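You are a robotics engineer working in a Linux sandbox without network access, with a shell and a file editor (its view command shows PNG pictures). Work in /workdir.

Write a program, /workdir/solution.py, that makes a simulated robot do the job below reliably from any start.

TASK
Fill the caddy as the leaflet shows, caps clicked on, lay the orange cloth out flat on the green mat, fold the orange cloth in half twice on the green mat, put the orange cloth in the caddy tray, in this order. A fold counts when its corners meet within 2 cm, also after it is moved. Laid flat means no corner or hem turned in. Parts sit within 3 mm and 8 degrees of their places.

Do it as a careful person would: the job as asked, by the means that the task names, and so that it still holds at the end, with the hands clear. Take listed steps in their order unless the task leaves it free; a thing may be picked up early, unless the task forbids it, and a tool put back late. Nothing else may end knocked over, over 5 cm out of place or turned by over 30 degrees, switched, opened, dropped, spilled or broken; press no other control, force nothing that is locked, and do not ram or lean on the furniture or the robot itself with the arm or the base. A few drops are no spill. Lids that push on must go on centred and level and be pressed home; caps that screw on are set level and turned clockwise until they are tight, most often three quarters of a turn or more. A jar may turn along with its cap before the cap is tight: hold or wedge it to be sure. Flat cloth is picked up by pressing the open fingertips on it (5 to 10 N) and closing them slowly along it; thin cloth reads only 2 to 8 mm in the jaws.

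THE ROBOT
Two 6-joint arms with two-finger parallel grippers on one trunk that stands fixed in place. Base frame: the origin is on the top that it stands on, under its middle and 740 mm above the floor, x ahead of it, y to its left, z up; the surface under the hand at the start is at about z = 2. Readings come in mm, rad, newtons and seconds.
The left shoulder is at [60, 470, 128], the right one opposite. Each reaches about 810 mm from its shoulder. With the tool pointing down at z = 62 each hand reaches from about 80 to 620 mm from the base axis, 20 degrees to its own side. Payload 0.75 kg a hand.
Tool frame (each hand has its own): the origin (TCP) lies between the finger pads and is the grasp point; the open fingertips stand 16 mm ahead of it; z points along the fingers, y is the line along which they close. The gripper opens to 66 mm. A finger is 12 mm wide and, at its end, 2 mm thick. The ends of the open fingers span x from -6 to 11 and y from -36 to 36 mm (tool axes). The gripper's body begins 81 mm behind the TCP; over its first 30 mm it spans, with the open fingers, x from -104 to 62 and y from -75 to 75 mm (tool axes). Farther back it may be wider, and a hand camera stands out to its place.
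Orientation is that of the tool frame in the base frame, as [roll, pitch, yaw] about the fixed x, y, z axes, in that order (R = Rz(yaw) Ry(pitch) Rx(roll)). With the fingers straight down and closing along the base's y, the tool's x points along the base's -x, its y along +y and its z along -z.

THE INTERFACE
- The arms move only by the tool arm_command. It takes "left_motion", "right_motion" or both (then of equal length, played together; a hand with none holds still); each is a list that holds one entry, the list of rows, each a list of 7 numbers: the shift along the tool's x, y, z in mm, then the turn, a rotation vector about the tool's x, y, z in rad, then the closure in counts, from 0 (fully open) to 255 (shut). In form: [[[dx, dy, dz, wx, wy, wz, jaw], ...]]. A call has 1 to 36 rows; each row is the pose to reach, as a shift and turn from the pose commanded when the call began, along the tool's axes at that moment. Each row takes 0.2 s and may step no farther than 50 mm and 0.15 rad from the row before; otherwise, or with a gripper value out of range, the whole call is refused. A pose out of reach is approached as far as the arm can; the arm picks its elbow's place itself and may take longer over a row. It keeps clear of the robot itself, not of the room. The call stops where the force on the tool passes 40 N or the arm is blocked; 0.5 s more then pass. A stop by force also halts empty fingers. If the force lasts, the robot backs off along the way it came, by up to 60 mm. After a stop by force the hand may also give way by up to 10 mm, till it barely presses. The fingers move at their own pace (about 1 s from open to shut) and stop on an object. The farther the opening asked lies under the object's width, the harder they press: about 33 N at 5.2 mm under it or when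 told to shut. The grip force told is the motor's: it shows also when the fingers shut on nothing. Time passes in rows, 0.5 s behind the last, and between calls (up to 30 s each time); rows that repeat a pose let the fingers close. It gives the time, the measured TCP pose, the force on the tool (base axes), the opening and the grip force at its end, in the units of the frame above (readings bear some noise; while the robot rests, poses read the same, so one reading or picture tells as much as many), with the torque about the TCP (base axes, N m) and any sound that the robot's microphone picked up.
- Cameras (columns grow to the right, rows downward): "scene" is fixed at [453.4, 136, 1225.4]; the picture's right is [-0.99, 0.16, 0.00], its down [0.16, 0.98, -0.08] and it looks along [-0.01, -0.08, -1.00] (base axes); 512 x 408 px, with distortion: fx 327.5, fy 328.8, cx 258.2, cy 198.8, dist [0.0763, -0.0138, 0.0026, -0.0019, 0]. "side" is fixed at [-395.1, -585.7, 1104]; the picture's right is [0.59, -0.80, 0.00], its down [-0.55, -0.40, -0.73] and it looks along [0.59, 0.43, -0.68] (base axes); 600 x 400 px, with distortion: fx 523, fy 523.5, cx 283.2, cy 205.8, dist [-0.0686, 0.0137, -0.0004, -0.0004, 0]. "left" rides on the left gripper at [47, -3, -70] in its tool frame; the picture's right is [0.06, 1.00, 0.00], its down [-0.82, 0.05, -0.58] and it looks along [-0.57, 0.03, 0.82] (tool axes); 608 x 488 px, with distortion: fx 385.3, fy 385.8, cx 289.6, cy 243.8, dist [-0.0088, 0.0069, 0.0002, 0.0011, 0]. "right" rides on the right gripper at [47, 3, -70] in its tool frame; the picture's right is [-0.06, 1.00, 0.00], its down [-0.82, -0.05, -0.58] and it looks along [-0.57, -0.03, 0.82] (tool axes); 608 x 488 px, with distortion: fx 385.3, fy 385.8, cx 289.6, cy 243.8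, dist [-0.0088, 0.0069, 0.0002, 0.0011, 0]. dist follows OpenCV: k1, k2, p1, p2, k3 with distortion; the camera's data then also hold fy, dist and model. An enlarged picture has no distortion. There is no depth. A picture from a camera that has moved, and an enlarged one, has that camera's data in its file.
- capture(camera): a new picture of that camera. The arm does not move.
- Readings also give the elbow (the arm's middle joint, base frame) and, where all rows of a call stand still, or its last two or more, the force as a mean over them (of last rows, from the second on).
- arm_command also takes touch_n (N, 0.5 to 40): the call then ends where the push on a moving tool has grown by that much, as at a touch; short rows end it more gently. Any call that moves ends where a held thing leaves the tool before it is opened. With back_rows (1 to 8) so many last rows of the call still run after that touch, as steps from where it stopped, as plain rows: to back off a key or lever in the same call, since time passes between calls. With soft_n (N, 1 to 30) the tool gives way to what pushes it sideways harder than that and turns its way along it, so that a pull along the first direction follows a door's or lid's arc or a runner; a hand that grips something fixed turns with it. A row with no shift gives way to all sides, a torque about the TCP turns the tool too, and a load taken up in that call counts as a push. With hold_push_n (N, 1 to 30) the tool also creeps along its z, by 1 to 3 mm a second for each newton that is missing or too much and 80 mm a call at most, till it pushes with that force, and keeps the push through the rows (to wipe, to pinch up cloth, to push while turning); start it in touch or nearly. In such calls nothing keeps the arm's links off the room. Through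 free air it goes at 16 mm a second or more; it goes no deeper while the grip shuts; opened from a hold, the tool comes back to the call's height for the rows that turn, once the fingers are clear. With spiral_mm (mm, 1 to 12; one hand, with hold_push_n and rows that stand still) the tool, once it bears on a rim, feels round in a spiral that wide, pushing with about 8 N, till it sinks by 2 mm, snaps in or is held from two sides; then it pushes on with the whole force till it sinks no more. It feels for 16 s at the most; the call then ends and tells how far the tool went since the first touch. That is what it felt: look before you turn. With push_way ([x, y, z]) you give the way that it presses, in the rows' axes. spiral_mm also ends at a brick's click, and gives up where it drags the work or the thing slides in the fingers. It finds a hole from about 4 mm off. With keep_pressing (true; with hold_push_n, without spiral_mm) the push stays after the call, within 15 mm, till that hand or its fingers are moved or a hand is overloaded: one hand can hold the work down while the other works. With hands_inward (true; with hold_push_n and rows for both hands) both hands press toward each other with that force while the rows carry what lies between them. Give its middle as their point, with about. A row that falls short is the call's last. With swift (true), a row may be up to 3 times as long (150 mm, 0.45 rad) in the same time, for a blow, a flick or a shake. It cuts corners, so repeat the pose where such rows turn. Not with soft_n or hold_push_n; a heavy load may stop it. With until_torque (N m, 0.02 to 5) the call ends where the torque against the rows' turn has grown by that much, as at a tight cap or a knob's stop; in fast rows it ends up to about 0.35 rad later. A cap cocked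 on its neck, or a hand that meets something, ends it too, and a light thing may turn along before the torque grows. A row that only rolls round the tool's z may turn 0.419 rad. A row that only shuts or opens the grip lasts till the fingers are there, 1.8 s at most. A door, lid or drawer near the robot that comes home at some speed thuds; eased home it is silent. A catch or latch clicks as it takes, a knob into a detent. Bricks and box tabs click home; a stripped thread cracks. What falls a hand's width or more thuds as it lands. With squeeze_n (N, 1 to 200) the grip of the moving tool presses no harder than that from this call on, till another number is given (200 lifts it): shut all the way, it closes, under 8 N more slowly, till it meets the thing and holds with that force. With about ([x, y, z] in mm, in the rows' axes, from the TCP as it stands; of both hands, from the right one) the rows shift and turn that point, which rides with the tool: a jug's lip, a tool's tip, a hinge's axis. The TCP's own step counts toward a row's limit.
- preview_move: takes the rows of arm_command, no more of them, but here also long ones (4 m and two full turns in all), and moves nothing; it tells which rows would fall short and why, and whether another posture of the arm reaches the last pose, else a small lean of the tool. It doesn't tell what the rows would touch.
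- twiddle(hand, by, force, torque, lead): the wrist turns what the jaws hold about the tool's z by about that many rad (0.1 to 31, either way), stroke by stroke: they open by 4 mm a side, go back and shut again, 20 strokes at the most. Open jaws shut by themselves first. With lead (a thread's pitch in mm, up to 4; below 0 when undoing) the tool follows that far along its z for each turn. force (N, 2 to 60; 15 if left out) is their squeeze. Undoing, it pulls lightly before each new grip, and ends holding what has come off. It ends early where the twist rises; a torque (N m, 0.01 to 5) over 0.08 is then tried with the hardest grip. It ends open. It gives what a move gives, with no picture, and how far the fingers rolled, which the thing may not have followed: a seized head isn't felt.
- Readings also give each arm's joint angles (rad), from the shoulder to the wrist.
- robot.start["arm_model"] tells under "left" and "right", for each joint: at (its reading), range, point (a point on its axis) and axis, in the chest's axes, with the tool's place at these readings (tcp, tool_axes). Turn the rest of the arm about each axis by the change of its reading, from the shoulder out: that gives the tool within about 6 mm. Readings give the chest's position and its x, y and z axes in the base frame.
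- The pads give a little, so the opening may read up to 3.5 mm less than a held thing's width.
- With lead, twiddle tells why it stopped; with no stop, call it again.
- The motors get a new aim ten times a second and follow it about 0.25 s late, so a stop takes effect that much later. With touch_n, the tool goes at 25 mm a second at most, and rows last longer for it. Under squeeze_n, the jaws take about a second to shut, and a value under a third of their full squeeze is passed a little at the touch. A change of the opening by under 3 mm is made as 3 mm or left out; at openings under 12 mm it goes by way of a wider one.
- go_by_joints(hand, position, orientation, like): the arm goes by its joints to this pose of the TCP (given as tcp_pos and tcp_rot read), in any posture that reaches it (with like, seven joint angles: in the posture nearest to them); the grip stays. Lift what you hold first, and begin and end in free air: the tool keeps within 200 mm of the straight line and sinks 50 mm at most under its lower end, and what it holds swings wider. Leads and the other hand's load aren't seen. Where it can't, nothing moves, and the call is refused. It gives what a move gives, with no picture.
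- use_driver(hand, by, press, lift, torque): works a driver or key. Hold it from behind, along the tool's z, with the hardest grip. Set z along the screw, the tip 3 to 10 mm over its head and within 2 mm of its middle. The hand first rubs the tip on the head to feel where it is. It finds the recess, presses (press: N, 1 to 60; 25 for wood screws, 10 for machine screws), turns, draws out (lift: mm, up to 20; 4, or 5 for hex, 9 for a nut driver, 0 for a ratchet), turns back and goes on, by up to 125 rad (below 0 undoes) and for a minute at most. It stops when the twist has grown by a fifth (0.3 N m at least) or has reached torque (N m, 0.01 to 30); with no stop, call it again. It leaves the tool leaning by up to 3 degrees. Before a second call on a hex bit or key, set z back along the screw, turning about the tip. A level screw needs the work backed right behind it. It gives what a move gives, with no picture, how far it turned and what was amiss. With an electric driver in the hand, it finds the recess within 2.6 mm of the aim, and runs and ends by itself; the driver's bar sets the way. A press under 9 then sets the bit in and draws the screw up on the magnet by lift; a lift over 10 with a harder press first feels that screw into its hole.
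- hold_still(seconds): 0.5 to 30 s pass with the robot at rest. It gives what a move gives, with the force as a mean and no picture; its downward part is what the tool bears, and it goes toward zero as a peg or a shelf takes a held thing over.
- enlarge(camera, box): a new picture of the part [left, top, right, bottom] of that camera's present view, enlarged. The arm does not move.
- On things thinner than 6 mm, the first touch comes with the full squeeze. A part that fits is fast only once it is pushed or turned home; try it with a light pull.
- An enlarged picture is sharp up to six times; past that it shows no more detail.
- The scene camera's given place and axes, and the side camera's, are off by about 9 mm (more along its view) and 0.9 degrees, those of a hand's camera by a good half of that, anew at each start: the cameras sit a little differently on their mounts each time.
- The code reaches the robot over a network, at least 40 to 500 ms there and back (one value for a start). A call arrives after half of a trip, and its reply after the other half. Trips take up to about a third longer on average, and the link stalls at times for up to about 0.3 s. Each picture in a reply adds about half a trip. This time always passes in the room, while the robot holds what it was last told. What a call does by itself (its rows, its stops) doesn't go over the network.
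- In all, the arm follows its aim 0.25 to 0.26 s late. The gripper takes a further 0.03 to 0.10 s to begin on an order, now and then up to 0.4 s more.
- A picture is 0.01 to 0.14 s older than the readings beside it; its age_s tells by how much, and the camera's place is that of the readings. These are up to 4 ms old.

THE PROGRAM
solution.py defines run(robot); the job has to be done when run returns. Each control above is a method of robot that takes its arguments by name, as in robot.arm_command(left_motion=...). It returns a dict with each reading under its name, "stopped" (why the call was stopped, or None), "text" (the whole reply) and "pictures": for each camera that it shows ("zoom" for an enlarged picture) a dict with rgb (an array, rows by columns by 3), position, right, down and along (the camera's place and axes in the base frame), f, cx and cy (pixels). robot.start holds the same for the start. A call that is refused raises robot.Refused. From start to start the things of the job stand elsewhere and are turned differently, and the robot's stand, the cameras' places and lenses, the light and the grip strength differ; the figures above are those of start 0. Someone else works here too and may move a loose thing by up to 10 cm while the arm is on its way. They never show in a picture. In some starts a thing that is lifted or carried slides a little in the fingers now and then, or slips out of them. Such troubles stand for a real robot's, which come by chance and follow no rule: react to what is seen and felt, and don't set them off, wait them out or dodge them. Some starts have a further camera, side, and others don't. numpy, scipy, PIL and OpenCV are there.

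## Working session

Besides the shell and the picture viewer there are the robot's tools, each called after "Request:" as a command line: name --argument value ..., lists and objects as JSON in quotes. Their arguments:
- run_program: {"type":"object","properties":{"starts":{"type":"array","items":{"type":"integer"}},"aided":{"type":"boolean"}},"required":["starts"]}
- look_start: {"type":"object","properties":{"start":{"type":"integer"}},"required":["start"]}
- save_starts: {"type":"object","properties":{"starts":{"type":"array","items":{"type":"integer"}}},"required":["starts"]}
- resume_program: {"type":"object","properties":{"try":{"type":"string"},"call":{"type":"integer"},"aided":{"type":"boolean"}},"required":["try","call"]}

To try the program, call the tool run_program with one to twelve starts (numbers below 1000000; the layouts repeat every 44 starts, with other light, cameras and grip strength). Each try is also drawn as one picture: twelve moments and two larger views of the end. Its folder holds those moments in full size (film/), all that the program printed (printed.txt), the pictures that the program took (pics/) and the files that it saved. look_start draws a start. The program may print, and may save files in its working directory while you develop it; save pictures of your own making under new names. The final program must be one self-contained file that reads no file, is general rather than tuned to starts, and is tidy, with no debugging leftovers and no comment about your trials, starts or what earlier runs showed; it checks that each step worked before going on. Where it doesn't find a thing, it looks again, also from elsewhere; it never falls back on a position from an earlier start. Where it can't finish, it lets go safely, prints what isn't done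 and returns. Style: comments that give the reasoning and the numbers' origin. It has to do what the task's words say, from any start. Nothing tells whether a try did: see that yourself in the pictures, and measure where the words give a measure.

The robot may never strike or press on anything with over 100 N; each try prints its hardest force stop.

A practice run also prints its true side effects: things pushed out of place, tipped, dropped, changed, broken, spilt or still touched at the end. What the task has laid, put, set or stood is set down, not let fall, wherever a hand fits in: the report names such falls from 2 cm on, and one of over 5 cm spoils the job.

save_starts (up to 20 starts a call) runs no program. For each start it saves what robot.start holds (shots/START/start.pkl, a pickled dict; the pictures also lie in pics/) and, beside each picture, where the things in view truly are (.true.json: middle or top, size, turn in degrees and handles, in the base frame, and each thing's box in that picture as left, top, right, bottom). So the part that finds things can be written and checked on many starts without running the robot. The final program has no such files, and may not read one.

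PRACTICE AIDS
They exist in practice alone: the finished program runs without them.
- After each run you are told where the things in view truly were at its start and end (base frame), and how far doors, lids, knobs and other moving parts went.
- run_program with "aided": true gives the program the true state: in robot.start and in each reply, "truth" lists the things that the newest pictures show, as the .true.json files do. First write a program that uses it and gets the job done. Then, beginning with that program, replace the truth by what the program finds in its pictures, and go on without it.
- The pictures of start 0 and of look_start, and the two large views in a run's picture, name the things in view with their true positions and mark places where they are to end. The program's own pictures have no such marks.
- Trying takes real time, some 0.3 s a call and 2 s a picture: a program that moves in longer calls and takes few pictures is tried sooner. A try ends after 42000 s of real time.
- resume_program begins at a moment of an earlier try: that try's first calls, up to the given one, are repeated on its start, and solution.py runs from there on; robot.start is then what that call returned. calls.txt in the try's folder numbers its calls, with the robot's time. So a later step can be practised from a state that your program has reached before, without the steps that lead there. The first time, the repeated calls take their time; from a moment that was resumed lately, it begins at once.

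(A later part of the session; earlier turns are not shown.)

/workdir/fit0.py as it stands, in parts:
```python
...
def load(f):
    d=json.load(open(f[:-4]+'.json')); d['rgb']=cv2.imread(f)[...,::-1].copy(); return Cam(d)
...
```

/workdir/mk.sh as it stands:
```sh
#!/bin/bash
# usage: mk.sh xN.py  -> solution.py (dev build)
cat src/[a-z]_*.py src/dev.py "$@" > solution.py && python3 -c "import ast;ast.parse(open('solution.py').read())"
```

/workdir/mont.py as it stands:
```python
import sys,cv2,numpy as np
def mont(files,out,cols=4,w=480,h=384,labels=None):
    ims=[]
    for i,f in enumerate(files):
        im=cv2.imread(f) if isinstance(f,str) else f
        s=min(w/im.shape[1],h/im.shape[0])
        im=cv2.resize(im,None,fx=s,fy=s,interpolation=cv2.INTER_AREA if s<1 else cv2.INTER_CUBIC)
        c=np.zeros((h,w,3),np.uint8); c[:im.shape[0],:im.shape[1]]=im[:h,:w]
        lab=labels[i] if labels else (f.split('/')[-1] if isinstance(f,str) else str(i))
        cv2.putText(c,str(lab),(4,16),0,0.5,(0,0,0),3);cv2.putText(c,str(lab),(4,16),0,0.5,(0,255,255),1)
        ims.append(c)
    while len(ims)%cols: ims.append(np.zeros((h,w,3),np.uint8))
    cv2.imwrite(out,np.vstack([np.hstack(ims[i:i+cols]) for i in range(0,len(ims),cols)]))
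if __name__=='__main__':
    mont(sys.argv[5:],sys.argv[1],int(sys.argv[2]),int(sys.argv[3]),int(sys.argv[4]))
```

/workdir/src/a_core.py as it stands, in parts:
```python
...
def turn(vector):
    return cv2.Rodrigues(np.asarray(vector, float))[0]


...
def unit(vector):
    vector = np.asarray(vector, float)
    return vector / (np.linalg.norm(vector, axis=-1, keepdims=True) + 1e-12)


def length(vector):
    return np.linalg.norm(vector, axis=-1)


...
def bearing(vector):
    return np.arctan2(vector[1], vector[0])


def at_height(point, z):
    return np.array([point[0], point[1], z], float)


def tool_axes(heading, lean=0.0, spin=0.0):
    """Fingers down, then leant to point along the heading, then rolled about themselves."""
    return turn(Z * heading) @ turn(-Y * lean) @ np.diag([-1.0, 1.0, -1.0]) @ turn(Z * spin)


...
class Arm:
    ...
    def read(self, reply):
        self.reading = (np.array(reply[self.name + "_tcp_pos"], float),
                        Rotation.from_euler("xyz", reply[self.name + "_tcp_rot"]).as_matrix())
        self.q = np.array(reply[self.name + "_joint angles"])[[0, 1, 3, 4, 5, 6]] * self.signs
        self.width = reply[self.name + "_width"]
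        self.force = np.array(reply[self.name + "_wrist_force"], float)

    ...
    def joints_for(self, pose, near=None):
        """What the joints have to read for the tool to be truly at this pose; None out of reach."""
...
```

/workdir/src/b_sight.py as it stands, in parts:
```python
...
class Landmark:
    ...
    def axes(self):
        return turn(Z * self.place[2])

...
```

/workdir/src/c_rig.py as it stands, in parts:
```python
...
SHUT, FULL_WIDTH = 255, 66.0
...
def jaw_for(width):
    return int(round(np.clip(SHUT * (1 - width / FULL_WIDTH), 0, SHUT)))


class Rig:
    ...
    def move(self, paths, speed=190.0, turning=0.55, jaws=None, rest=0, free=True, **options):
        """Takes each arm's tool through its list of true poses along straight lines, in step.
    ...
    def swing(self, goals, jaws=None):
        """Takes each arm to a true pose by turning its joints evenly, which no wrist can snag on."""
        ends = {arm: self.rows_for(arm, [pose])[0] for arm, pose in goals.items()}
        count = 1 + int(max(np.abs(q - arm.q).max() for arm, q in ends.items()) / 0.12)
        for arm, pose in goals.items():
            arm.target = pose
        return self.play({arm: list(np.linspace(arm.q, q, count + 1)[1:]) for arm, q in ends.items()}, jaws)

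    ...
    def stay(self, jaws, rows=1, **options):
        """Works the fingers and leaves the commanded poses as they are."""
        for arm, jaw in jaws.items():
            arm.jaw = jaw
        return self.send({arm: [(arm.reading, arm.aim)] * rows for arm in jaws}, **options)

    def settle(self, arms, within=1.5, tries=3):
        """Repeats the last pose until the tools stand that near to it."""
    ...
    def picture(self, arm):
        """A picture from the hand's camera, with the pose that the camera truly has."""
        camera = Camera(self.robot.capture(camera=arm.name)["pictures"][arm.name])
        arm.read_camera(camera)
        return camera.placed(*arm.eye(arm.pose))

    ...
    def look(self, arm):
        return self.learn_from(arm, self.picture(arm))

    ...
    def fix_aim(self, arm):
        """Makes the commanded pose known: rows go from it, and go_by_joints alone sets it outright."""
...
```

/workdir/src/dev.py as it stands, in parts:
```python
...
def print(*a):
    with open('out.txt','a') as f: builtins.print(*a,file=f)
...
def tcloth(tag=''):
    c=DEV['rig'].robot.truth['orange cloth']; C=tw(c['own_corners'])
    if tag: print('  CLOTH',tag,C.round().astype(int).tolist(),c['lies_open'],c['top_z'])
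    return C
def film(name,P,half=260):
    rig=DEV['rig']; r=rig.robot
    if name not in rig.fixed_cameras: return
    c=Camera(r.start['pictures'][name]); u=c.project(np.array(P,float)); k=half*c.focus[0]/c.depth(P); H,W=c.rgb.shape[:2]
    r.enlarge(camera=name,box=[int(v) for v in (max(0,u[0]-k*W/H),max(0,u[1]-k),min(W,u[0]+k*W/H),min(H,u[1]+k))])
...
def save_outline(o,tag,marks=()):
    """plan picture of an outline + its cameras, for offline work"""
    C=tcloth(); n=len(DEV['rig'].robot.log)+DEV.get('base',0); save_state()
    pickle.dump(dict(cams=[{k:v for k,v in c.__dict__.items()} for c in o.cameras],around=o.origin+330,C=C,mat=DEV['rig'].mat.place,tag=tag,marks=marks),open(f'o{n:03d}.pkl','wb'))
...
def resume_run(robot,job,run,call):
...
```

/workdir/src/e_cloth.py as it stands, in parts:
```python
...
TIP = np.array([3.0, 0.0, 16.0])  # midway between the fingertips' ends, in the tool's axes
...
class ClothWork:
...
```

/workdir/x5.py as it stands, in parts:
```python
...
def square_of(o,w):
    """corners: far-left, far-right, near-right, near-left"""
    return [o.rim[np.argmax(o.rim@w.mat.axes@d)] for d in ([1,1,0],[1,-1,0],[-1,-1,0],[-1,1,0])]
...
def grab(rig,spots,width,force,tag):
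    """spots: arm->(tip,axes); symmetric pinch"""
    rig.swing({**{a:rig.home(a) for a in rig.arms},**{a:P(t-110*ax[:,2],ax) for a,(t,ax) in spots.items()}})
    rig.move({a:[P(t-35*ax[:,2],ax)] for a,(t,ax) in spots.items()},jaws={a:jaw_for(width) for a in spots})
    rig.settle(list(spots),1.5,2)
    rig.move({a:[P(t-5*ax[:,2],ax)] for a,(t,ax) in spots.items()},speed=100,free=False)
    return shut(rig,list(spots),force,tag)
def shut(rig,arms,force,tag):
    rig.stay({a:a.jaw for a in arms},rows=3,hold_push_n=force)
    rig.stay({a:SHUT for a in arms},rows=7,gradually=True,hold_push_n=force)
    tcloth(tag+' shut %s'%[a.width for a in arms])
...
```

```bash
cd /workdir
wc -l runs/014_start4/calls.txt; ls runs/014_start4/s*.pkl
python3 - <<'E'
s=open('x5.py').read()
s=s[:s.index('def job')]
open('x5lib.py','w').write(s)
E
cat > x6.py <<'E'
def job(rig):
    w=ClothWork(rig); L,R=rig.arms
    o=w.look(w.spot); FL,FR,NR,NL=square_of(o,w); C=(NL+NR)/2; M=(FL+FR)/2; u=unit(M-C); a=bearing(u)
    C=o.rim[np.argmin(length(o.rim-C))]; print('C,M',C,M)
    sl=(C+11*u+Z,tool_axes(a,.55)); sr=(M-14*u+Z,tool_axes(a,-.1))
    grab(rig,{L:sl},30,7,'C')
    rig.move({L:[P(sl[0]+25*Z,sl[1])]},free=False); tcloth('tent')
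    rig.swing({R:P(sr[0]+70*Z-120*Y,tool_axes(a+.8,0))}); rig.picture(R)
    rig.move({R:[P(sr[0]+50*Z,sr[1])]},jaws={R:jaw_for(50)}); rig.settle([R]); film('side',M,150);film('scene',M,150)
    rig.move({R:[P(sr[0]+5*Z,sr[1])]},speed=100,free=False); shut(rig,[R],7,'M')
    spots={L:sl,R:sr}; mid=(sl[0]+sr[0])/2; end=at_height((250,0),4); lead=-X
    def st(place,ang,tilt): 
        T=turn(Z*ang); return {arm:P(place+T@(t-mid),turn(np.cross(Z,lead)*tilt)@T@ax) for arm,(t,ax) in spots.items()}
    def path(S): return {arm:[s[arm] for s in S] for arm in spots}
    A=-np.pi/2-a; start=end-160*lead
    rig.move(path([st(mid+50*Z,0,0),st(mid+100*Z,A*.1,0),st((mid+start)/2+165*Z,A*.5,.1),st(start+165*Z,A,.35)]),speed=120,rest=2,free=False); tcloth('hang'); film('side',start+60*Z,220)
    rig.move(path([st(end-103*lead+93*Z,A,.4),st(end-35*lead+25*Z,A,.55),st(end+8*Z,A,.6)]),speed=100,free=False); tcloth('laid')
    rig.stay({a:jaw_for(16) for a in spots},rows=3)
    rig.move(path([st(end+25*lead+30*Z,A,.6),st(end+40*lead+110*Z,A,.3)]),speed=100,free=False)
    o=w.look(w.spot); tcloth('f2 done'); save_outline(o,'f2')
def run(robot): resume_run(robot,job,'014_start4',122)
E
./mk.sh x5lib.py x6.py
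cat > reach.py <<'E'
from off import *
st=pickle.load(open('shots/0/start.pkl','rb')); L,R=Arm('left',st),Arm('right',st)
def P(tip,axes): return (np.array(tip,float)-axes@TIP,axes)
E
python3 - <<'E'
exec(open('/workdir/reach.py').read())
a=0;sl=(np.array([228,0,4.]),tool_axes(a,.55)); sr=(np.array([338,0,4.]),tool_axes(a,-.1))
spots={L:sl,R:sr}; mid=(sl[0]+sr[0])/2; end=at_height((250,0),4); lead=-X
def st(place,ang,tilt): 
    T=turn(Z*ang); return {arm:P(place+T@(t-mid),turn(np.cross(Z,lead)*tilt)@T@ax) for arm,(t,ax) in spots.items()}
A=-np.pi/2-a; start=end-160*lead
for s in [st(mid,0,0),st(mid+50*Z,0,0),st(mid+100*Z,A*.1,0),st((mid+start)/2+165*Z,A*.5,.1),st(start+165*Z,A,.35),st(end-103*lead+93*Z,A,.4),st(end-35*lead+25*Z,A,.55),st(end+8*Z,A,.6),st(end+40*lead+110*Z,A,.3)]:
    print([None if a.joints_for(p) is None else (a.joints_for(p)*10).round().tolist() for a,p in s.items()])
E
```

```text
128 runs/014_start4/calls.txt
runs/014_start4/s122.pkl
[[-14.0, 6.0, 15.0, 6.0, 11.0, -18.0], [10.0, 9.0, 9.0, 1.0, 14.0, 10.0]]
[[-14.0, 5.0, 15.0, 6.0, 12.0, -17.0], [10.0, 8.0, 8.0, 1.0, 16.0, 10.0]]
[[-14.0, 4.0, 15.0, 6.0, 11.0, -15.0], [10.0, 8.0, 8.0, 1.0, 17.0, 12.0]]
[[-12.0, 1.0, 17.0, 4.0, 8.0, -6.0], [9.0, 6.0, 7.0, 0.0, 17.0, 17.0]]
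[[-8.0, 2.0, 16.0, -2.0, 7.0, 10.0], [10.0, 4.0, 12.0, -2.0, 13.0, 25.0]]
[[-9.0, 2.0, 19.0, -1.0, 4.0, 8.0], [11.0, 3.0, 15.0, -4.0, 10.0, 28.0]]
[[-12.0, 2.0, 22.0, 15.0, 2.0, -9.0], [13.0, 4.0, 18.0, -7.0, 8.0, -30.0]]
[[-13.0, 3.0, 22.0, -13.0, -3.0, 19.0], [14.0, 4.0, 19.0, -8.0, 8.0, -28.0]]
[[-13.0, -0.0, 21.0, 2.0, 5.0, 3.0], None]
```

```bash
cd /workdir; python3 - <<'E'
s=open('x6.py').read()
i=s.index('    spots={L:sl,R:sr}'); j=s.index('    o=w.look(w.spot); tcloth(\'f2 done')
s=s[:i]+'''    spots={L:sl,R:sr}; mid=(sl[0]+sr[0])/2; end=at_height((mid[0],-70),4); lead=-Y
    def st(place,tl,tr): return {arm:P(place+t-mid,turn(np.cross(Z,lead)*(tl if arm is L else tr))@ax) for arm,(t,ax) in spots.items()}
    def path(S): return {arm:[s[arm] for s in S] for arm in spots}
    start=end-155*lead
    rig.move(path([st(mid+50*Z,0,0),st(mid+120*Z,0,.2),st(start+165*Z,0,.5)]),speed=120,rest=2,free=False); tcloth('hang'); film('side',start+60*Z,220)
    rig.move(path([st(end-103*lead+93*Z,0,.5),st(end-35*lead+25*Z,.1,.5),st(end+8*Z,.15,.5)]),speed=100,free=False); tcloth('laid')
    rig.stay({a:jaw_for(16) for a in spots},rows=3)
    rig.move(path([st(end+10*lead+35*Z,.05,.5),st(end+10*lead+110*Z,-.1,.3)]),speed=100,free=False)
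'''+s[j:]
open('x6.py','w').write(s)
exec(open('/workdir/reach.py').read())
a=0;sl=(np.array([228,0,4.]),tool_axes(a,.55)); sr=(np.array([338,0,4.]),tool_axes(a,-.1))
spots={L:sl,R:sr}; mid=(sl[0]+sr[0])/2; end=at_height((mid[0],-70),4); lead=-Y;start=end-155*lead
def st(place,tl,tr): return {arm:P(place+t-mid,turn(np.cross(Z,lead)*(tl if arm is L else tr))@ax) for arm,(t,ax) in spots.items()}
for s in [st(mid+50*Z,0,0),st(mid+120*Z,0,.2),st(start+165*Z,0,.5),st(end-103*lead+93*Z,0,.5),st(end-35*lead+25*Z,.1,.5),st(end+8*Z,.15,.5),st(end+10*lead+35*Z,.05,.5),st(end+10*lead+110*Z,-.1,.3)]:
    print([None if a.joints_for(p) is None else (a.joints_for(p)*10).round().tolist() for a,p in s.items()])
E
./mk.sh x5lib.py x6.py
```

```text
[[-14.0, 5.0, 15.0, 6.0, 12.0, -17.0], [10.0, 8.0, 8.0, 1.0, 16.0, 10.0]]
[[-14.0, 4.0, 14.0, 6.0, 13.0, -16.0], [10.0, 6.0, 10.0, 2.0, 15.0, 9.0]]
[[-14.0, 1.0, 17.0, 6.0, 13.0, -16.0], [10.0, 8.0, 6.0, 4.0, 14.0, 10.0]]
[[-14.0, 4.0, 16.0, 6.0, 12.0, -17.0], [9.0, 6.0, 12.0, 4.0, 10.0, 7.0]]
[[-15.0, 7.0, 12.0, 6.0, 13.0, -16.0], [8.0, 5.0, 16.0, 6.0, 8.0, 5.0]]
[[-15.0, 9.0, 8.0, 6.0, 15.0, -15.0], [8.0, 4.0, 18.0, 6.0, 8.0, 3.0]]
[[-15.0, 9.0, 9.0, 6.0, 14.0, -16.0], [8.0, 4.0, 18.0, 6.0, 8.0, 4.0]]
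[[-15.0, 7.0, 10.0, 5.0, 14.0, -16.0], [8.0, 3.0, 15.0, 3.0, 12.0, 7.0]]
```

Request:
resume_program --try "014_start4" --call 122 --aided true

```text
start 4: the program ran to its end; ended at 284 s after 30 calls; force stops 0; side effects: none; picture: runs/015_start4/film.png
truly, at the start (base frame, mm): screen spray middle [591.0, 235.0, 45.0], turned 178.0 degrees; putty pot middle [669.0, 275.0, 22.0], turned -3.0 degrees; red dust brush middle [560.0, 317.0, 39.0], turned -81.0 degrees; yellow swab tube middle [461.0, 411.0, 35.0], turned 150.0 degrees; teal spray cap middle [656.0, -19.0, 13.0], turned -50.0 degrees; purple pot cap middle [680.0, 442.0, 5.0], turned -62.0 degrees; black tube cap middle [689.0, 157.0, 7.0], turned 75.0 degrees; orange cloth middle [283.0, -396.0, 15.0], its own corners [[262.0, -416.0, 1.0], [351.0, -465.0, 1.0], [293.0, -464.0, 33.0], [276.0, -298.0, 1.0]], 21% lying open; green mat top [374.0, -40.0, 2.0], turned -90.0 degrees; caddy tray top [306.0, 280.0, 4.0], turned -90.0 degrees; yellow mended phone middle [467.0, 755.0, 77.0], turned -90.0 degrees; green mended phone middle [467.0, 675.0, 77.0], turned -90.0 degrees; test charger middle [345.0, 795.0, 19.0], turned -90.0 degrees; blue mended phone middle [467.0, 835.0, 77.0], turned -90.0 degrees; black mended phone middle [467.0, 595.0, 77.0], turned -90.0 degrees; charging lead plug middle [324.0, 602.0, 4.0], turned 0.0 degrees
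truly, at the end (base frame, mm): screen spray middle [591.0, 235.0, 45.0], turned 178.0 degrees; putty pot middle [669.0, 275.0, 22.0], turned -3.0 degrees; red dust brush middle [560.0, 317.0, 39.0], turned -81.0 degrees; yellow swab tube middle [461.0, 411.0, 35.0], turned 150.0 degrees; teal spray cap middle [656.0, -19.0, 13.0], turned -50.0 degrees; purple pot cap middle [680.0, 442.0, 5.0], turned -62.0 degrees; black tube cap middle [689.0, 157.0, 7.0], turned 75.0 degrees; orange cloth middle [281.0, -21.0, 10.0], its own corners [[345.0, 51.0, 3.0], [334.0, 51.0, 3.0], [361.0, 18.0, 6.0], [347.0, 29.0, 5.0]], 26% lying open; green mat top [374.0, -40.0, 2.0], turned -90.0 degrees; caddy tray top [306.0, 280.0, 4.0], turned -90.0 degrees; care caddy middle [337.0, 280.0, 12.0], turned -90.0 degrees
```

```bash
cd /workdir; d=$(ls -d runs/* | tail -1); echo $d; cut -c1-200 $d/out.txt | grep -v sight; ls $d/pics/*.png
```

```text
runs/015_start4
  #1 t=228.6 w=4 l n=1 jaw=0 p=[257.6 148.9 338.4] err=[ 0.4  2.  -4.6] F=[-4.4, 5.7, -6.5] wd=65.9 
  #1 t=228.6 w=4 r n=1 jaw=0 p=[ 259.2 -148.1  343.5] err=[ 2.  -1.2  0.6] F=[-3.8, -7.0, -5.9] wd=65.5 
C,M [216.  -1.   3.] [349.5   4.5   3. ]
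  #4 t=234.4 w=21 l n=15 jaw=0 p=[164.5  -6.9 115.7] err=[ 0.8 -3.7  2.7] F=[0.4, 0.3, 2.9] wd=65.9 
  #4 t=234.4 w=21 r n=15 jaw=0 p=[ 302.3 -395.3  280.5] err=[3.4 0.8 0.5] F=[3.7, 0.8, 3.4] wd=65.5 
  #5 t=235.7 w=25 l n=2 jaw=139 p=[205.   -1.   49.9] err=[2.1 0.6 0.9] F=[0.1, -0.9, 1.9] wd=30.0 
  #6 t=236.8 w=28 l n=1 jaw=139 p=[205.9  -4.   50.2] err=[ 3.  -2.4  1.2] F=[0.2, 8.1, 0.6] wd=30.0 
  #7 t=237.8 w=31 l n=1 jaw=139 p=[205.4  -1.8  48.1] err=[ 2.5 -0.3 -0.9] F=[0.2, -3.0, 1.3] wd=30.0 
  #8 t=239.1 w=36 l n=2 jaw=139 p=[219.2  -1.1  22.4] err=[ 0.7 -0.2 -1. ] F=[-0.5, -0.6, 3.7] wd=30.0 
  #9 t=240.7 w=61 l n=3 jaw=139 p=[220.1  -2.2  22.5] err=[ 1.5 -1.3 -1. ] F=[-3.0, 1.4, 9.3] wd=30.2 {'hold_push_n': 7}
  #10 t=248.3 w=179 l n=7 jaw=255 p=[225.8  -2.   22.8] err= F=[-1.6, 0.5, 11.0] wd=2.1 {'hold_push_n': 7}
  CLOTH C shut [2.1] [[329, 142, 3], [346, -133, 3], [344, -127, 4], [328, 132, 6]] 0.47 26.0
  #11 t=249.4 w=193 l n=1 jaw=255 p=[224.5  -0.5  31. ] err=[  3.3   0.3 -13.2] F=[-0.1, -0.1, -3.7] wd=1.9 
  CLOTH tent [[329, 142, 3], [346, -131, 3], [344, -125, 4], [329, 132, 6]] 0.47 31.0
  #12 t=252.9 w=228 r n=13 jaw=0 p=[ 333.5 -116.    88.5] err=[-4.1 -2.2 -1.5] F=[-4.2, -5.8, -0.5] wd=65.5 
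  #14 t=256.0 w=259 r n=8 jaw=62 p=[338.3   4.2  67. ] err=[-1.8  0.1 -2.6] F=[-6.0, -10.3, -0.8] wd=49.6 
  #15 t=257.1 w=269 r n=1 jaw=62 p=[336.2   3.6  63.7] err=[-3.9 -0.5 -5.9] F=[-3.1, -5.8, 0.6] wd=49.6 
  #16 t=258.2 w=277 r n=1 jaw=62 p=[334.7   3.2  67. ] err=[-5.3 -0.9 -2.6] F=[-0.8, -0.1, -3.2] wd=49.6 
  #17 t=259.5 w=287 r n=1 jaw=62 p=[338.6   5.4  67.7] err=[-1.5  1.3 -1.9] F=[-1.3, -1.8, 1.7] wd=49.6 
  #20 t=262.3 w=311 r n=3 jaw=62 p=[335.2   0.4  21.4] err=[-4.8 -3.7 -3.2] F=[1.8, 3.2, 11.8] wd=49.0 
  #21 t=263.8 w=325 r n=3 jaw=62 p=[335.2   0.4  21.4] err=[-4.8 -3.7 -3.2] F=[-1.3, -2.7, 9.8] wd=49.2 {'hold_push_n': 7}
  #22 t=267.1 w=362 r n=7 jaw=255 p=[335.6   2.4  20.8] err= F=[2.7, 4.5, 7.9] wd=2.7 {'hold_push_n': 7}
  CLOTH M shut [2.7] [[342, 128, 3], [352, -123, 3], [374, -84, 3], [347, 108, 5]] 0.44 36.0
  #23 t=270.4 w=401 l n=12 jaw=255 p=[223.8  85.6 171.6] err=[  2.6   3.1 -12.6] F=[0.4, -7.1, 0.4] wd=1.9 
  #23 t=270.4 w=401 r n=12 jaw=255 p=[334.1  79.1 175.3] err=[-6.  -0.8 -7.5] F=[-6.8, -11.9, -4.0] wd=2.7 
  CLOTH hang [[355, 108, 40], [350, 95, 36], [372, 89, 69], [358, 106, 62]] 0.1 185.0
  #25 t=274.3 w=449 l n=12 jaw=255 p=[224.4 -72.9  27.2] err=[3.2 1.9 0.1] F=[-0.8, 12.4, 0.4] wd=2.1 
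  #25 t=274.3 w=449 r n=12 jaw=255 p=[336.  -76.5  22.2] err=[-4.1 -1.4 -3.6] F=[5.1, 6.1, -1.5] wd=2.9 
  CLOTH laid [[352, 50, 3], [341, 50, 3], [368, 16, 6], [354, 27, 6]] 0.25 33.0
  #26 t=276.5 w=469 l n=3 jaw=193 p=[224.3 -73.7  27.5] err=[3.1 1.  0.5] F=[-0.4, 12.8, 0.3] wd=16.0 
  #26 t=276.5 w=469 r n=3 jaw=193 p=[335.5 -75.7  23.6] err=[-4.6 -0.6 -2.2] F=[0.8, 0.8, 0.8] wd=15.8 
  #27 t=278.8 w=487 l n=6 jaw=193 p=[220.7 -78.6 111.8] err=[ -0.5   2.4 -17.3] F=[1.0, -12.6, -0.3] wd=16.0 
  #27 t=278.8 w=487 r n=6 jaw=193 p=[337.7 -82.4 124.1] err=[-2.3 -0.2 -4.8] F=[-4.7, -5.5, -1.5] wd=15.8 
  #28 t=282.5 w=497 l n=14 jaw=0 p=[260.9 147.9 330.8] err=[  3.7   0.9 -12.2] F=[3.2, -7.0, 4.6] wd=65.5 
  #28 t=282.5 w=497 r n=14 jaw=0 p=[ 257.1 -151.4  345.1] err=[-0.1 -4.5  2.1] F=[-0.5, 0.1, -3.0] wd=65.9 
  CLOTH f2 done [[352, 50, 3], [341, 50, 3], [368, 17, 6], [354, 28, 5]] 0.26 25.0
runs/015_start4/pics/154_right.png
runs/015_start4/pics/156_left.png
runs/015_start4/pics/157_right.png
runs/015_start4/pics/169_right.png
runs/015_start4/pics/174_zoom.png
runs/015_start4/pics/175_zoom.png
runs/015_start4/pics/181_zoom.png
runs/015_start4/pics/187_left.png
runs/015_start4/pics/188_right.png
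```

```bash
cd /workdir; python3 mont.py v/a.png 3 500 380 runs/015_start4/pics/{156_left,169_right,174_zoom,175_zoom,181_zoom,187_left}.png
```

```text
(no output)
```

View /workdir/v/a.png

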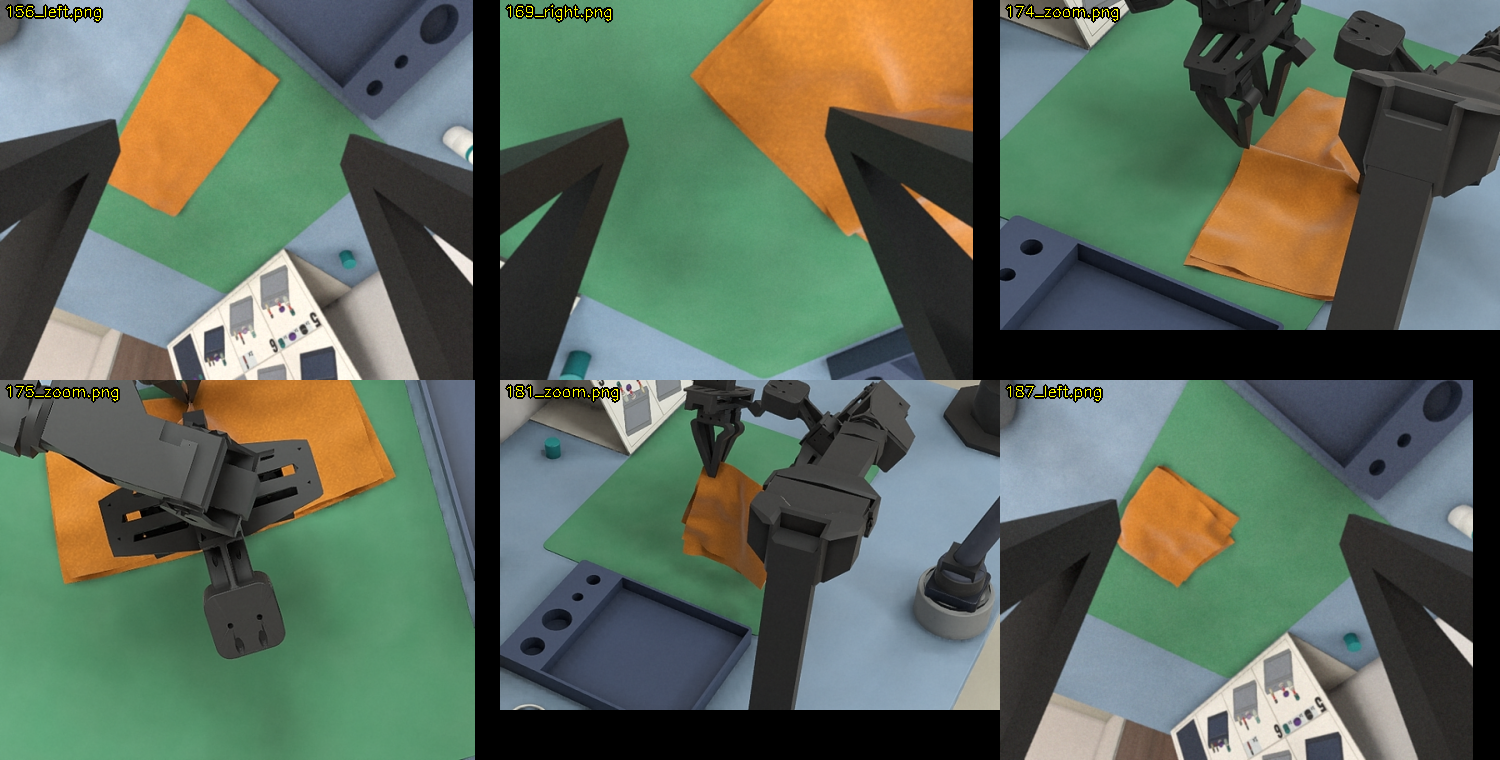

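```bash
cd /workdir; cat > x7.py <<'E'
def job(rig):
    w=ClothWork(rig); L,R=rig.arms
    o=w.look(w.spot); FL,FR,NR,NL=square_of(o,w); C=(NL+NR)/2; M=(FL+FR)/2; u=unit(M-C); a=bearing(u)
    C=o.rim[np.argmin(length(o.rim-C))]; print('C,M',C,M)
    t,ax=(C+11*u+Z,tool_axes(a,.7))
    grab(rig,{L:(t,ax)},36,7,'C')
    lead=Y; end=at_height((320,140),4); start=end-205*lead; up=tool_axes(a,0)
    T=lambda k:turn(np.cross(Z,lead)*k)
    rig.move({L:[P(t+50*Z,ax),P(t+[30,0,120],tool_axes(a,.4)),P(start+215*Z,T(.55)@up)]},speed=120,rest=3,free=False); tcloth('hang'); film('side',start+100*Z,200); film('scene',start+100*Z,200)
    rig.move({L:[P(end-140*lead+125*Z,T(.55)@up),P(end-35*lead+25*Z,T(.6)@up),P(end+8*Z,T(.6)@up)]},speed=100,free=False); tcloth('laid')
    rig.stay({L:jaw_for(16)},rows=3)
    rig.move({L:[P(end+20*lead+35*Z,T(.6)@up),P(end+20*lead+110*Z,T(.3)@up)]},speed=100,free=False)
    o=w.look(w.spot); tcloth('f2 done'); save_outline(o,'f2')
def run(robot): resume_run(robot,job,'014_start4',122)
E
sed -i 's/rows=7,gradually/rows=4,gradually/' x5lib.py; ./mk.sh x5lib.py x7.py
cat > last.sh <<'E'
#!/bin/bash
d=$(ls -d runs/* | tail -1); echo $d; grep -E "${1:-CLOTH|TEXT|Error|Setback|SOUND}" $d/out.txt | cut -c1-200; ls $d/pics/*.png | xargs -n1 basename | tr '\n' ' '
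E
chmod +x last.sh
```

```text
(no output)
```

Request:
resume_program --try "014_start4" --call 122 --aided true

```text
start 4: the program ran to its end; ended at 262 s after 19 calls; force stops 0; side effects: none; picture: runs/016_start4/film.png
truly, at the start (base frame, mm): screen spray middle [591.0, 235.0, 45.0], turned 178.0 degrees; putty pot middle [669.0, 275.0, 22.0], turned -3.0 degrees; red dust brush middle [560.0, 317.0, 39.0], turned -81.0 degrees; yellow swab tube middle [461.0, 411.0, 35.0], turned 150.0 degrees; teal spray cap middle [656.0, -19.0, 13.0], turned -50.0 degrees; purple pot cap middle [680.0, 442.0, 5.0], turned -62.0 degrees; black tube cap middle [689.0, 157.0, 7.0], turned 75.0 degrees; orange cloth middle [283.0, -396.0, 15.0], its own corners [[262.0, -416.0, 1.0], [351.0, -465.0, 1.0], [293.0, -464.0, 33.0], [276.0, -298.0, 1.0]], 21% lying open; green mat top [374.0, -40.0, 2.0], turned -90.0 degrees; caddy tray top [306.0, 280.0, 4.0], turned -90.0 degrees; yellow mended phone middle [467.0, 755.0, 77.0], turned -90.0 degrees; green mended phone middle [467.0, 675.0, 77.0], turned -90.0 degrees; test charger middle [345.0, 795.0, 19.0], turned -90.0 degrees; blue mended phone middle [467.0, 835.0, 77.0], turned -90.0 degrees; black mended phone middle [467.0, 595.0, 77.0], turned -90.0 degrees; charging lead plug middle [324.0, 602.0, 4.0], turned 0.0 degrees
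truly, at the end (base frame, mm): screen spray middle [591.0, 235.0, 45.0], turned 178.0 degrees; putty pot middle [669.0, 275.0, 22.0], turned -3.0 degrees; red dust brush middle [560.0, 317.0, 39.0], turned -81.0 degrees; yellow swab tube middle [461.0, 411.0, 35.0], turned 150.0 degrees; teal spray cap middle [656.0, -19.0, 13.0], turned -50.0 degrees; purple pot cap middle [680.0, 442.0, 5.0], turned -62.0 degrees; black tube cap middle [689.0, 157.0, 7.0], turned 75.0 degrees; orange cloth middle [324.0, 47.0, 9.0], its own corners [[314.0, -36.0, 14.0], [328.0, -42.0, 16.0], [354.0, -39.0, 7.0], [323.0, -34.0, 3.0]], 27% lying open; green mat top [374.0, -40.0, 2.0], turned -90.0 degrees; caddy tray top [306.0, 281.0, 4.0], turned -90.0 degrees; care caddy middle [337.0, 281.0, 12.0], turned -90.0 degrees
```

```bash
cd /workdir; ./last.sh;  d=$(ls -d runs/* | tail -1); python3 mont.py v/a.png 4 400 300 $(ls $d/pics/*.png | tail -4)
```

```text
runs/016_start4
  CLOTH C shut [2.1] [[333, 141, 3], [348, -135, 3], [348, -132, 4], [332, 139, 7]] 0.48 18.0
  CLOTH hang [[323, -58, 34], [322, -72, 34], [331, -84, 41], [334, -51, 37]] 0.11 224.0
  CLOTH laid [[321, -36, 14], [335, -42, 17], [362, -39, 7], [330, -35, 3]] 0.27 21.0
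  CLOTH f2 done [[321, -37, 14], [335, -43, 16], [361, -40, 7], [330, -35, 3]] 0.27 23.0
155_right.png 157_left.png 158_right.png 168_zoom.png 169_zoom.png 175_left.png 176_right.png 
```

View /workdir/v/a.png

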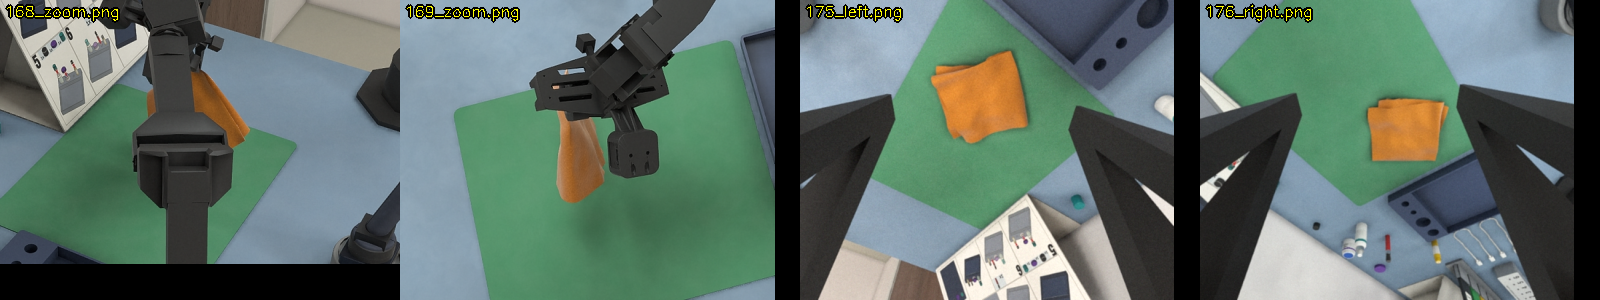

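```bash
cd /workdir; cat > x8.py <<'E'
def job(rig):
    w=ClothWork(rig); L,R=rig.arms
    o=w.look(w.spot); FL,FR,NR,NL=square_of(o,w); C=(NL+NR)/2; M=(FL+FR)/2; u=unit(M-C); a=bearing(u); m=(C+M)/2+Z
    for F,lean,wd in((28,0,30),(15,.6,30),(3,.6,30)):
        ax=tool_axes(a,lean); tcloth('before'); grab(rig,{L:(m,ax)},wd,F,'F%d lean %.1f'%(F,lean))
        rig.stay({L:jaw_for(wd)},rows=3,gradually=True,hold_push_n=F)
        rig.move({L:[P(m+50*Z,ax)]},free=False); rig.fix_aim(L)
    tcloth('after')
def run(robot): resume_run(robot,job,'014_start4',122)
E
cat > x9.py <<'E'
def job(rig):
    w=ClothWork(rig); L,R=rig.arms
    o=w.look(w.spot); FL,FR,NR,NL=square_of(o,w); C=(NL+NR)/2; M=(FL+FR)/2; u=unit(M-C); a=bearing(u); m=(C+M)/2+Z
    C=o.rim[np.argmin(length(o.rim-C))]
    t,ax=(C+12*u+Z,tool_axes(a,.3))
    grab(rig,{L:(t,ax)},56,7,'C')
    rig.move({L:[P(t+25*Z,ax)]},free=False); rig.stay({L:jaw_for(30)},rows=2)
    rig.move({L:[P(t+80*Z,ax)]},free=False); rig.fix_aim(L); tcloth('seeded'); film('side',m,130); rig.picture(R)
    ax=tool_axes(a,0); t=m
    rig.move({L:[P(t+40*Z,ax)]},jaws={L:jaw_for(45)}); rig.picture(L); rig.move({L:[P(t+20*Z,ax)]}); rig.move({L:[P(t+3*Z,ax)]}); 
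    rig.stay({L:SHUT},rows=2); tcloth('centre %s'%L.width); film('side',m,130)
    lead=Y; end=at_height((300,90),4); start=end-155*lead; up=ax
    T=lambda k:turn(np.cross(Z,lead)*k)
    rig.move({L:[P(t+50*Z,ax),P(t+[10,-10,110],T(.2)@up),P(start+175*Z,T(.45)@up)]},speed=120,rest=3,free=False); tcloth('hang'); film('side',start+100*Z,160)
    rig.move({L:[P(end-103*lead+93*Z,T(.45)@up),P(end-35*lead+25*Z,T(.45)@up),P(end+8*Z,T(.45)@up)]},speed=100,free=False); tcloth('laid')
    rig.stay({L:jaw_for(16)},rows=3)
    rig.move({L:[P(end+20*lead+45*Z,T(.45)@up),P(end+20*lead+110*Z,T(.3)@up)]},speed=100,free=False)
    o=w.look(w.spot); tcloth('f2 done'); save_outline(o,'f2')
def run(robot): resume_run(robot,job,'014_start4',122)
E
./mk.sh x5lib.py x8.py
```

```text
(no output)
```

Request:
resume_program --try "014_start4" --call 122 --aided true

```text
start 4: the program ran to its end; ended at 286 s after 33 calls; force stops 0; side effects: none; picture: runs/017_start4/film.png
truly, at the start (base frame, mm): screen spray middle [591.0, 235.0, 45.0], turned 178.0 degrees; putty pot middle [669.0, 275.0, 22.0], turned -3.0 degrees; red dust brush middle [560.0, 317.0, 39.0], turned -81.0 degrees; yellow swab tube middle [461.0, 411.0, 35.0], turned 150.0 degrees; teal spray cap middle [656.0, -19.0, 13.0], turned -50.0 degrees; purple pot cap middle [680.0, 442.0, 5.0], turned -62.0 degrees; black tube cap middle [689.0, 157.0, 7.0], turned 75.0 degrees; orange cloth middle [283.0, -396.0, 15.0], its own corners [[262.0, -416.0, 1.0], [351.0, -465.0, 1.0], [293.0, -464.0, 33.0], [276.0, -298.0, 1.0]], 21% lying open; green mat top [374.0, -40.0, 2.0], turned -90.0 degrees; caddy tray top [306.0, 280.0, 4.0], turned -90.0 degrees; yellow mended phone middle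 [467.0, 755.0, 77.0], turned -90.0 degrees; green mended phone middle [467.0, 675.0, 77.0], turned -90.0 degrees; test charger middle [345.0, 795.0, 19.0], turned -90.0 degrees; blue mended phone middle [467.0, 835.0, 77.0], turned -90.0 degrees; black mended phone middle [467.0, 595.0, 77.0], turned -90.0 degrees; charging lead plug middle [324.0, 602.0, 4.0], turned 0.0 degrees
truly, at the end (base frame, mm): screen spray middle [591.0, 235.0, 45.0], turned 178.0 degrees; putty pot middle [669.0, 275.0, 22.0], turned -3.0 degrees; red dust brush middle [560.0, 317.0, 39.0], turned -81.0 degrees; yellow swab tube middle [461.0, 411.0, 35.0], turned 150.0 degrees; teal spray cap middle [656.0, -19.0, 13.0], turned -50.0 degrees; purple pot cap middle [680.0, 442.0, 5.0], turned -62.0 degrees; black tube cap middle [689.0, 157.0, 7.0], turned 75.0 degrees; orange cloth middle [286.0, 1.0, 6.0], its own corners [[337.0, 142.0, 3.0], [348.0, -134.0, 3.0], [363.0, -120.0, 3.0], [348.0, 124.0, 5.0]], 49% lying open; green mat top [374.0, -40.0, 2.0], turned -90.0 degrees; caddy tray top [306.0, 280.0, 4.0], turned -90.0 degrees; care caddy middle [337.0, 280.0, 12.0], turned -90.0 degrees; caddy leaflet middle [646.0, -285.0, 133.0], turned -90.0 degrees
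```

```bash
cd /workdir; ./last.sh 'CLOTH|TEXT|Error|Setback|hold_push'; ./mk.sh x5lib.py x9.py
```

```text
runs/017_start4
  CLOTH before [[346, 143, 3], [355, -135, 3], [356, -132, 4], [344, 141, 7]] 0.51 9.0
  #9 t=239.8 w=54 l n=3 jaw=139 p=[285.7   1.4  19.8] err=[-0.  -0.2 -5.2] F=[-1.4, 1.6, 18.9] wd=30.8 {'hold_push_n': 28}
  #10 t=246.9 w=174 l n=4 jaw=255 p=[288.4  -2.1  20.8] err= F=[-0.7, 5.3, 30.1] wd=7.8 {'hold_push_n': 28}
  CLOTH F28 lean 0.0 shut [7.8] [[345, 141, 3], [356, -135, 3], [354, -127, 4], [348, 127, 6]] 0.48 25.0
  #11 t=248.6 w=204 l n=3 jaw=139 p=[288.1 -10.6  20.8] err= F=[-1.8, 2.4, 24.7] wd=28.9 {'hold_push_n': 28}
  CLOTH before [[345, 141, 3], [356, -135, 3], [357, -127, 3], [349, 128, 6]] 0.5 20.0
  #19 t=259.4 w=264 l n=3 jaw=139 p=[276.2  -3.8  22.5] err=[ 2.8 -4.9 -0.6] F=[-4.9, 4.4, 14.2] wd=30.0 {'hold_push_n': 15}
  #20 t=266.5 w=385 l n=4 jaw=255 p=[283.1  -3.4  22.5] err= F=[-4.2, 4.9, 17.0] wd=6.1 {'hold_push_n': 15}
  CLOTH F15 lean 0.6 shut [6.1] [[344, 141, 3], [355, -135, 3], [361, -124, 3], [349, 120, 5]] 0.47 32.0
  #21 t=268.6 w=412 l n=3 jaw=139 p=[283.7 -10.2  23.2] err= F=[-2.5, -5.5, 17.4] wd=29.8 {'hold_push_n': 15}
  CLOTH before [[344, 141, 3], [355, -135, 3], [365, -127, 3], [352, 124, 5]] 0.49 30.0
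  #29 t=278.9 w=463 l n=3 jaw=139 p=[270.9   1.5  22.7] err=[-2.5  0.5 -0.4] F=[-1.1, -0.8, 5.3] wd=30.0 {'hold_push_n': 3}
  #30 t=281.4 w=486 l n=4 jaw=255 p=[271.5   0.5  22.3] err= F=[0.2, -2.0, 6.5] wd=1.7 {'hold_push_n': 3}
  CLOTH F3 lean 0.6 shut [1.7] [[344, 141, 3], [355, -135, 3], [359, -120, 8], [353, 121, 5]] 0.47 31.0
  #31 t=283.5 w=504 l n=3 jaw=139 p=[273.8   2.1  22.6] err= F=[-1.2, 0.8, 6.0] wd=30.0 {'hold_push_n': 3}
  CLOTH after [[344, 141, 3], [355, -135, 3], [370, -121, 3], [355, 123, 5]] 0.49 24.0
155_right.png 157_left.png 158_right.png 
```

Request:
resume_program --try "014_start4" --call 122 --aided true

```text
start 4: the program ran to its end; ended at 272 s after 28 calls; force stops 0; side effects: none; picture: runs/018_start4/film.png
truly, at the start (base frame, mm): screen spray middle [591.0, 235.0, 45.0], turned 178.0 degrees; putty pot middle [669.0, 275.0, 22.0], turned -3.0 degrees; red dust brush middle [560.0, 317.0, 39.0], turned -81.0 degrees; yellow swab tube middle [461.0, 411.0, 35.0], turned 150.0 degrees; teal spray cap middle [656.0, -19.0, 13.0], turned -50.0 degrees; purple pot cap middle [680.0, 442.0, 5.0], turned -62.0 degrees; black tube cap middle [689.0, 157.0, 7.0], turned 75.0 degrees; orange cloth middle [283.0, -396.0, 15.0], its own corners [[262.0, -416.0, 1.0], [351.0, -465.0, 1.0], [293.0, -464.0, 33.0], [276.0, -298.0, 1.0]], 21% lying open; green mat top [374.0, -40.0, 2.0], turned -90.0 degrees; caddy tray top [306.0, 280.0, 4.0], turned -90.0 degrees; yellow mended phone middle [467.0, 755.0, 77.0], turned -90.0 degrees; green mended phone middle [467.0, 675.0, 77.0], turned -90.0 degrees; test charger middle [345.0, 795.0, 19.0], turned -90.0 degrees; blue mended phone middle [467.0, 835.0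, 77.0], turned -90.0 degrees; black mended phone middle [467.0, 595.0, 77.0], turned -90.0 degrees; charging lead plug middle [324.0, 602.0, 4.0], turned 0.0 degrees
truly, at the end (base frame, mm): screen spray middle [591.0, 235.0, 45.0], turned 178.0 degrees; putty pot middle [669.0, 275.0, 22.0], turned -3.0 degrees; red dust brush middle [560.0, 317.0, 39.0], turned -81.0 degrees; yellow swab tube middle [461.0, 411.0, 35.0], turned 150.0 degrees; teal spray cap middle [656.0, -19.0, 13.0], turned -50.0 degrees; purple pot cap middle [680.0, 442.0, 5.0], turned -62.0 degrees; black tube cap middle [689.0, 157.0, 7.0], turned 75.0 degrees; orange cloth middle [288.0, 37.0, 12.0], its own corners [[330.0, -18.0, 5.0], [341.0, -24.0, 3.0], [361.0, -7.0, 8.0], [321.0, 4.0, 3.0]], 24% lying open; green mat top [374.0, -40.0, 2.0], turned -90.0 degrees; caddy tray top [306.0, 280.0, 4.0], turned -90.0 degrees; care caddy middle [337.0, 280.0, 12.0], turned -90.0 degrees
```

```bash
cd /workdir; ./last.sh 'CLOTH|TEXT|Error|Setback|jaw=81|n=2 jaw=255';  d=$(ls -d runs/* | tail -1); python3 mont.py v/a.png 4 400 300 $(ls $d/pics/*.png | tail -7)
```

```text
runs/018_start4
  CLOTH C shut [1.9] [[330, 140, 3], [340, -133, 3], [335, -123, 4], [329, 130, 7]] 0.46 27.0
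  CLOTH seeded [[330, 140, 3], [337, -131, 3], [335, -123, 4], [330, 130, 7]] 0.46 34.0
  #15 t=250.7 w=96 l n=3 jaw=81 p=[285.6   0.8  65.7] err=[-0.2 -0.8  5.7] F=[-4.3, 8.2, -0.4] wd=44.8 
  #17 t=252.4 w=103 l n=1 jaw=81 p=[283.7   0.9  40.6] err=[-2.1 -0.7  0.6] F=[-0.7, -1.1, 2.1] wd=44.8 
  #18 t=253.5 w=109 l n=1 jaw=81 p=[285.2   1.2  23.4] err=[-0.6 -0.4  0.4] F=[-0.4, -0.7, 2.4] wd=44.8 
  #19 t=255.8 w=125 l n=2 jaw=255 p=[284.2   2.4  20.2] err=[-1.6  0.7 -2.8] F=[-2.0, 2.5, 0.2] wd=2.1 
  CLOTH centre 2.1 [[332, 134, 3], [341, -124, 3], [343, -105, 4], [336, 113, 6]] 0.44 31.0
  CLOTH hang [[335, -70, 47], [339, -82, 51], [347, -89, 74], [335, -50, 66]] 0.1 205.0
  CLOTH laid [[339, -18, 7], [347, -26, 3], [367, -7, 6], [328, 3, 3]] 0.23 31.0
  CLOTH f2 done [[337, -19, 5], [348, -25, 3], [368, -8, 8], [328, 3, 3]] 0.24 31.0
155_right.png 157_left.png 158_right.png 169_zoom.png 170_right.png 172_left.png 177_zoom.png 179_zoom.png 185_left.png 186_right.png 
```

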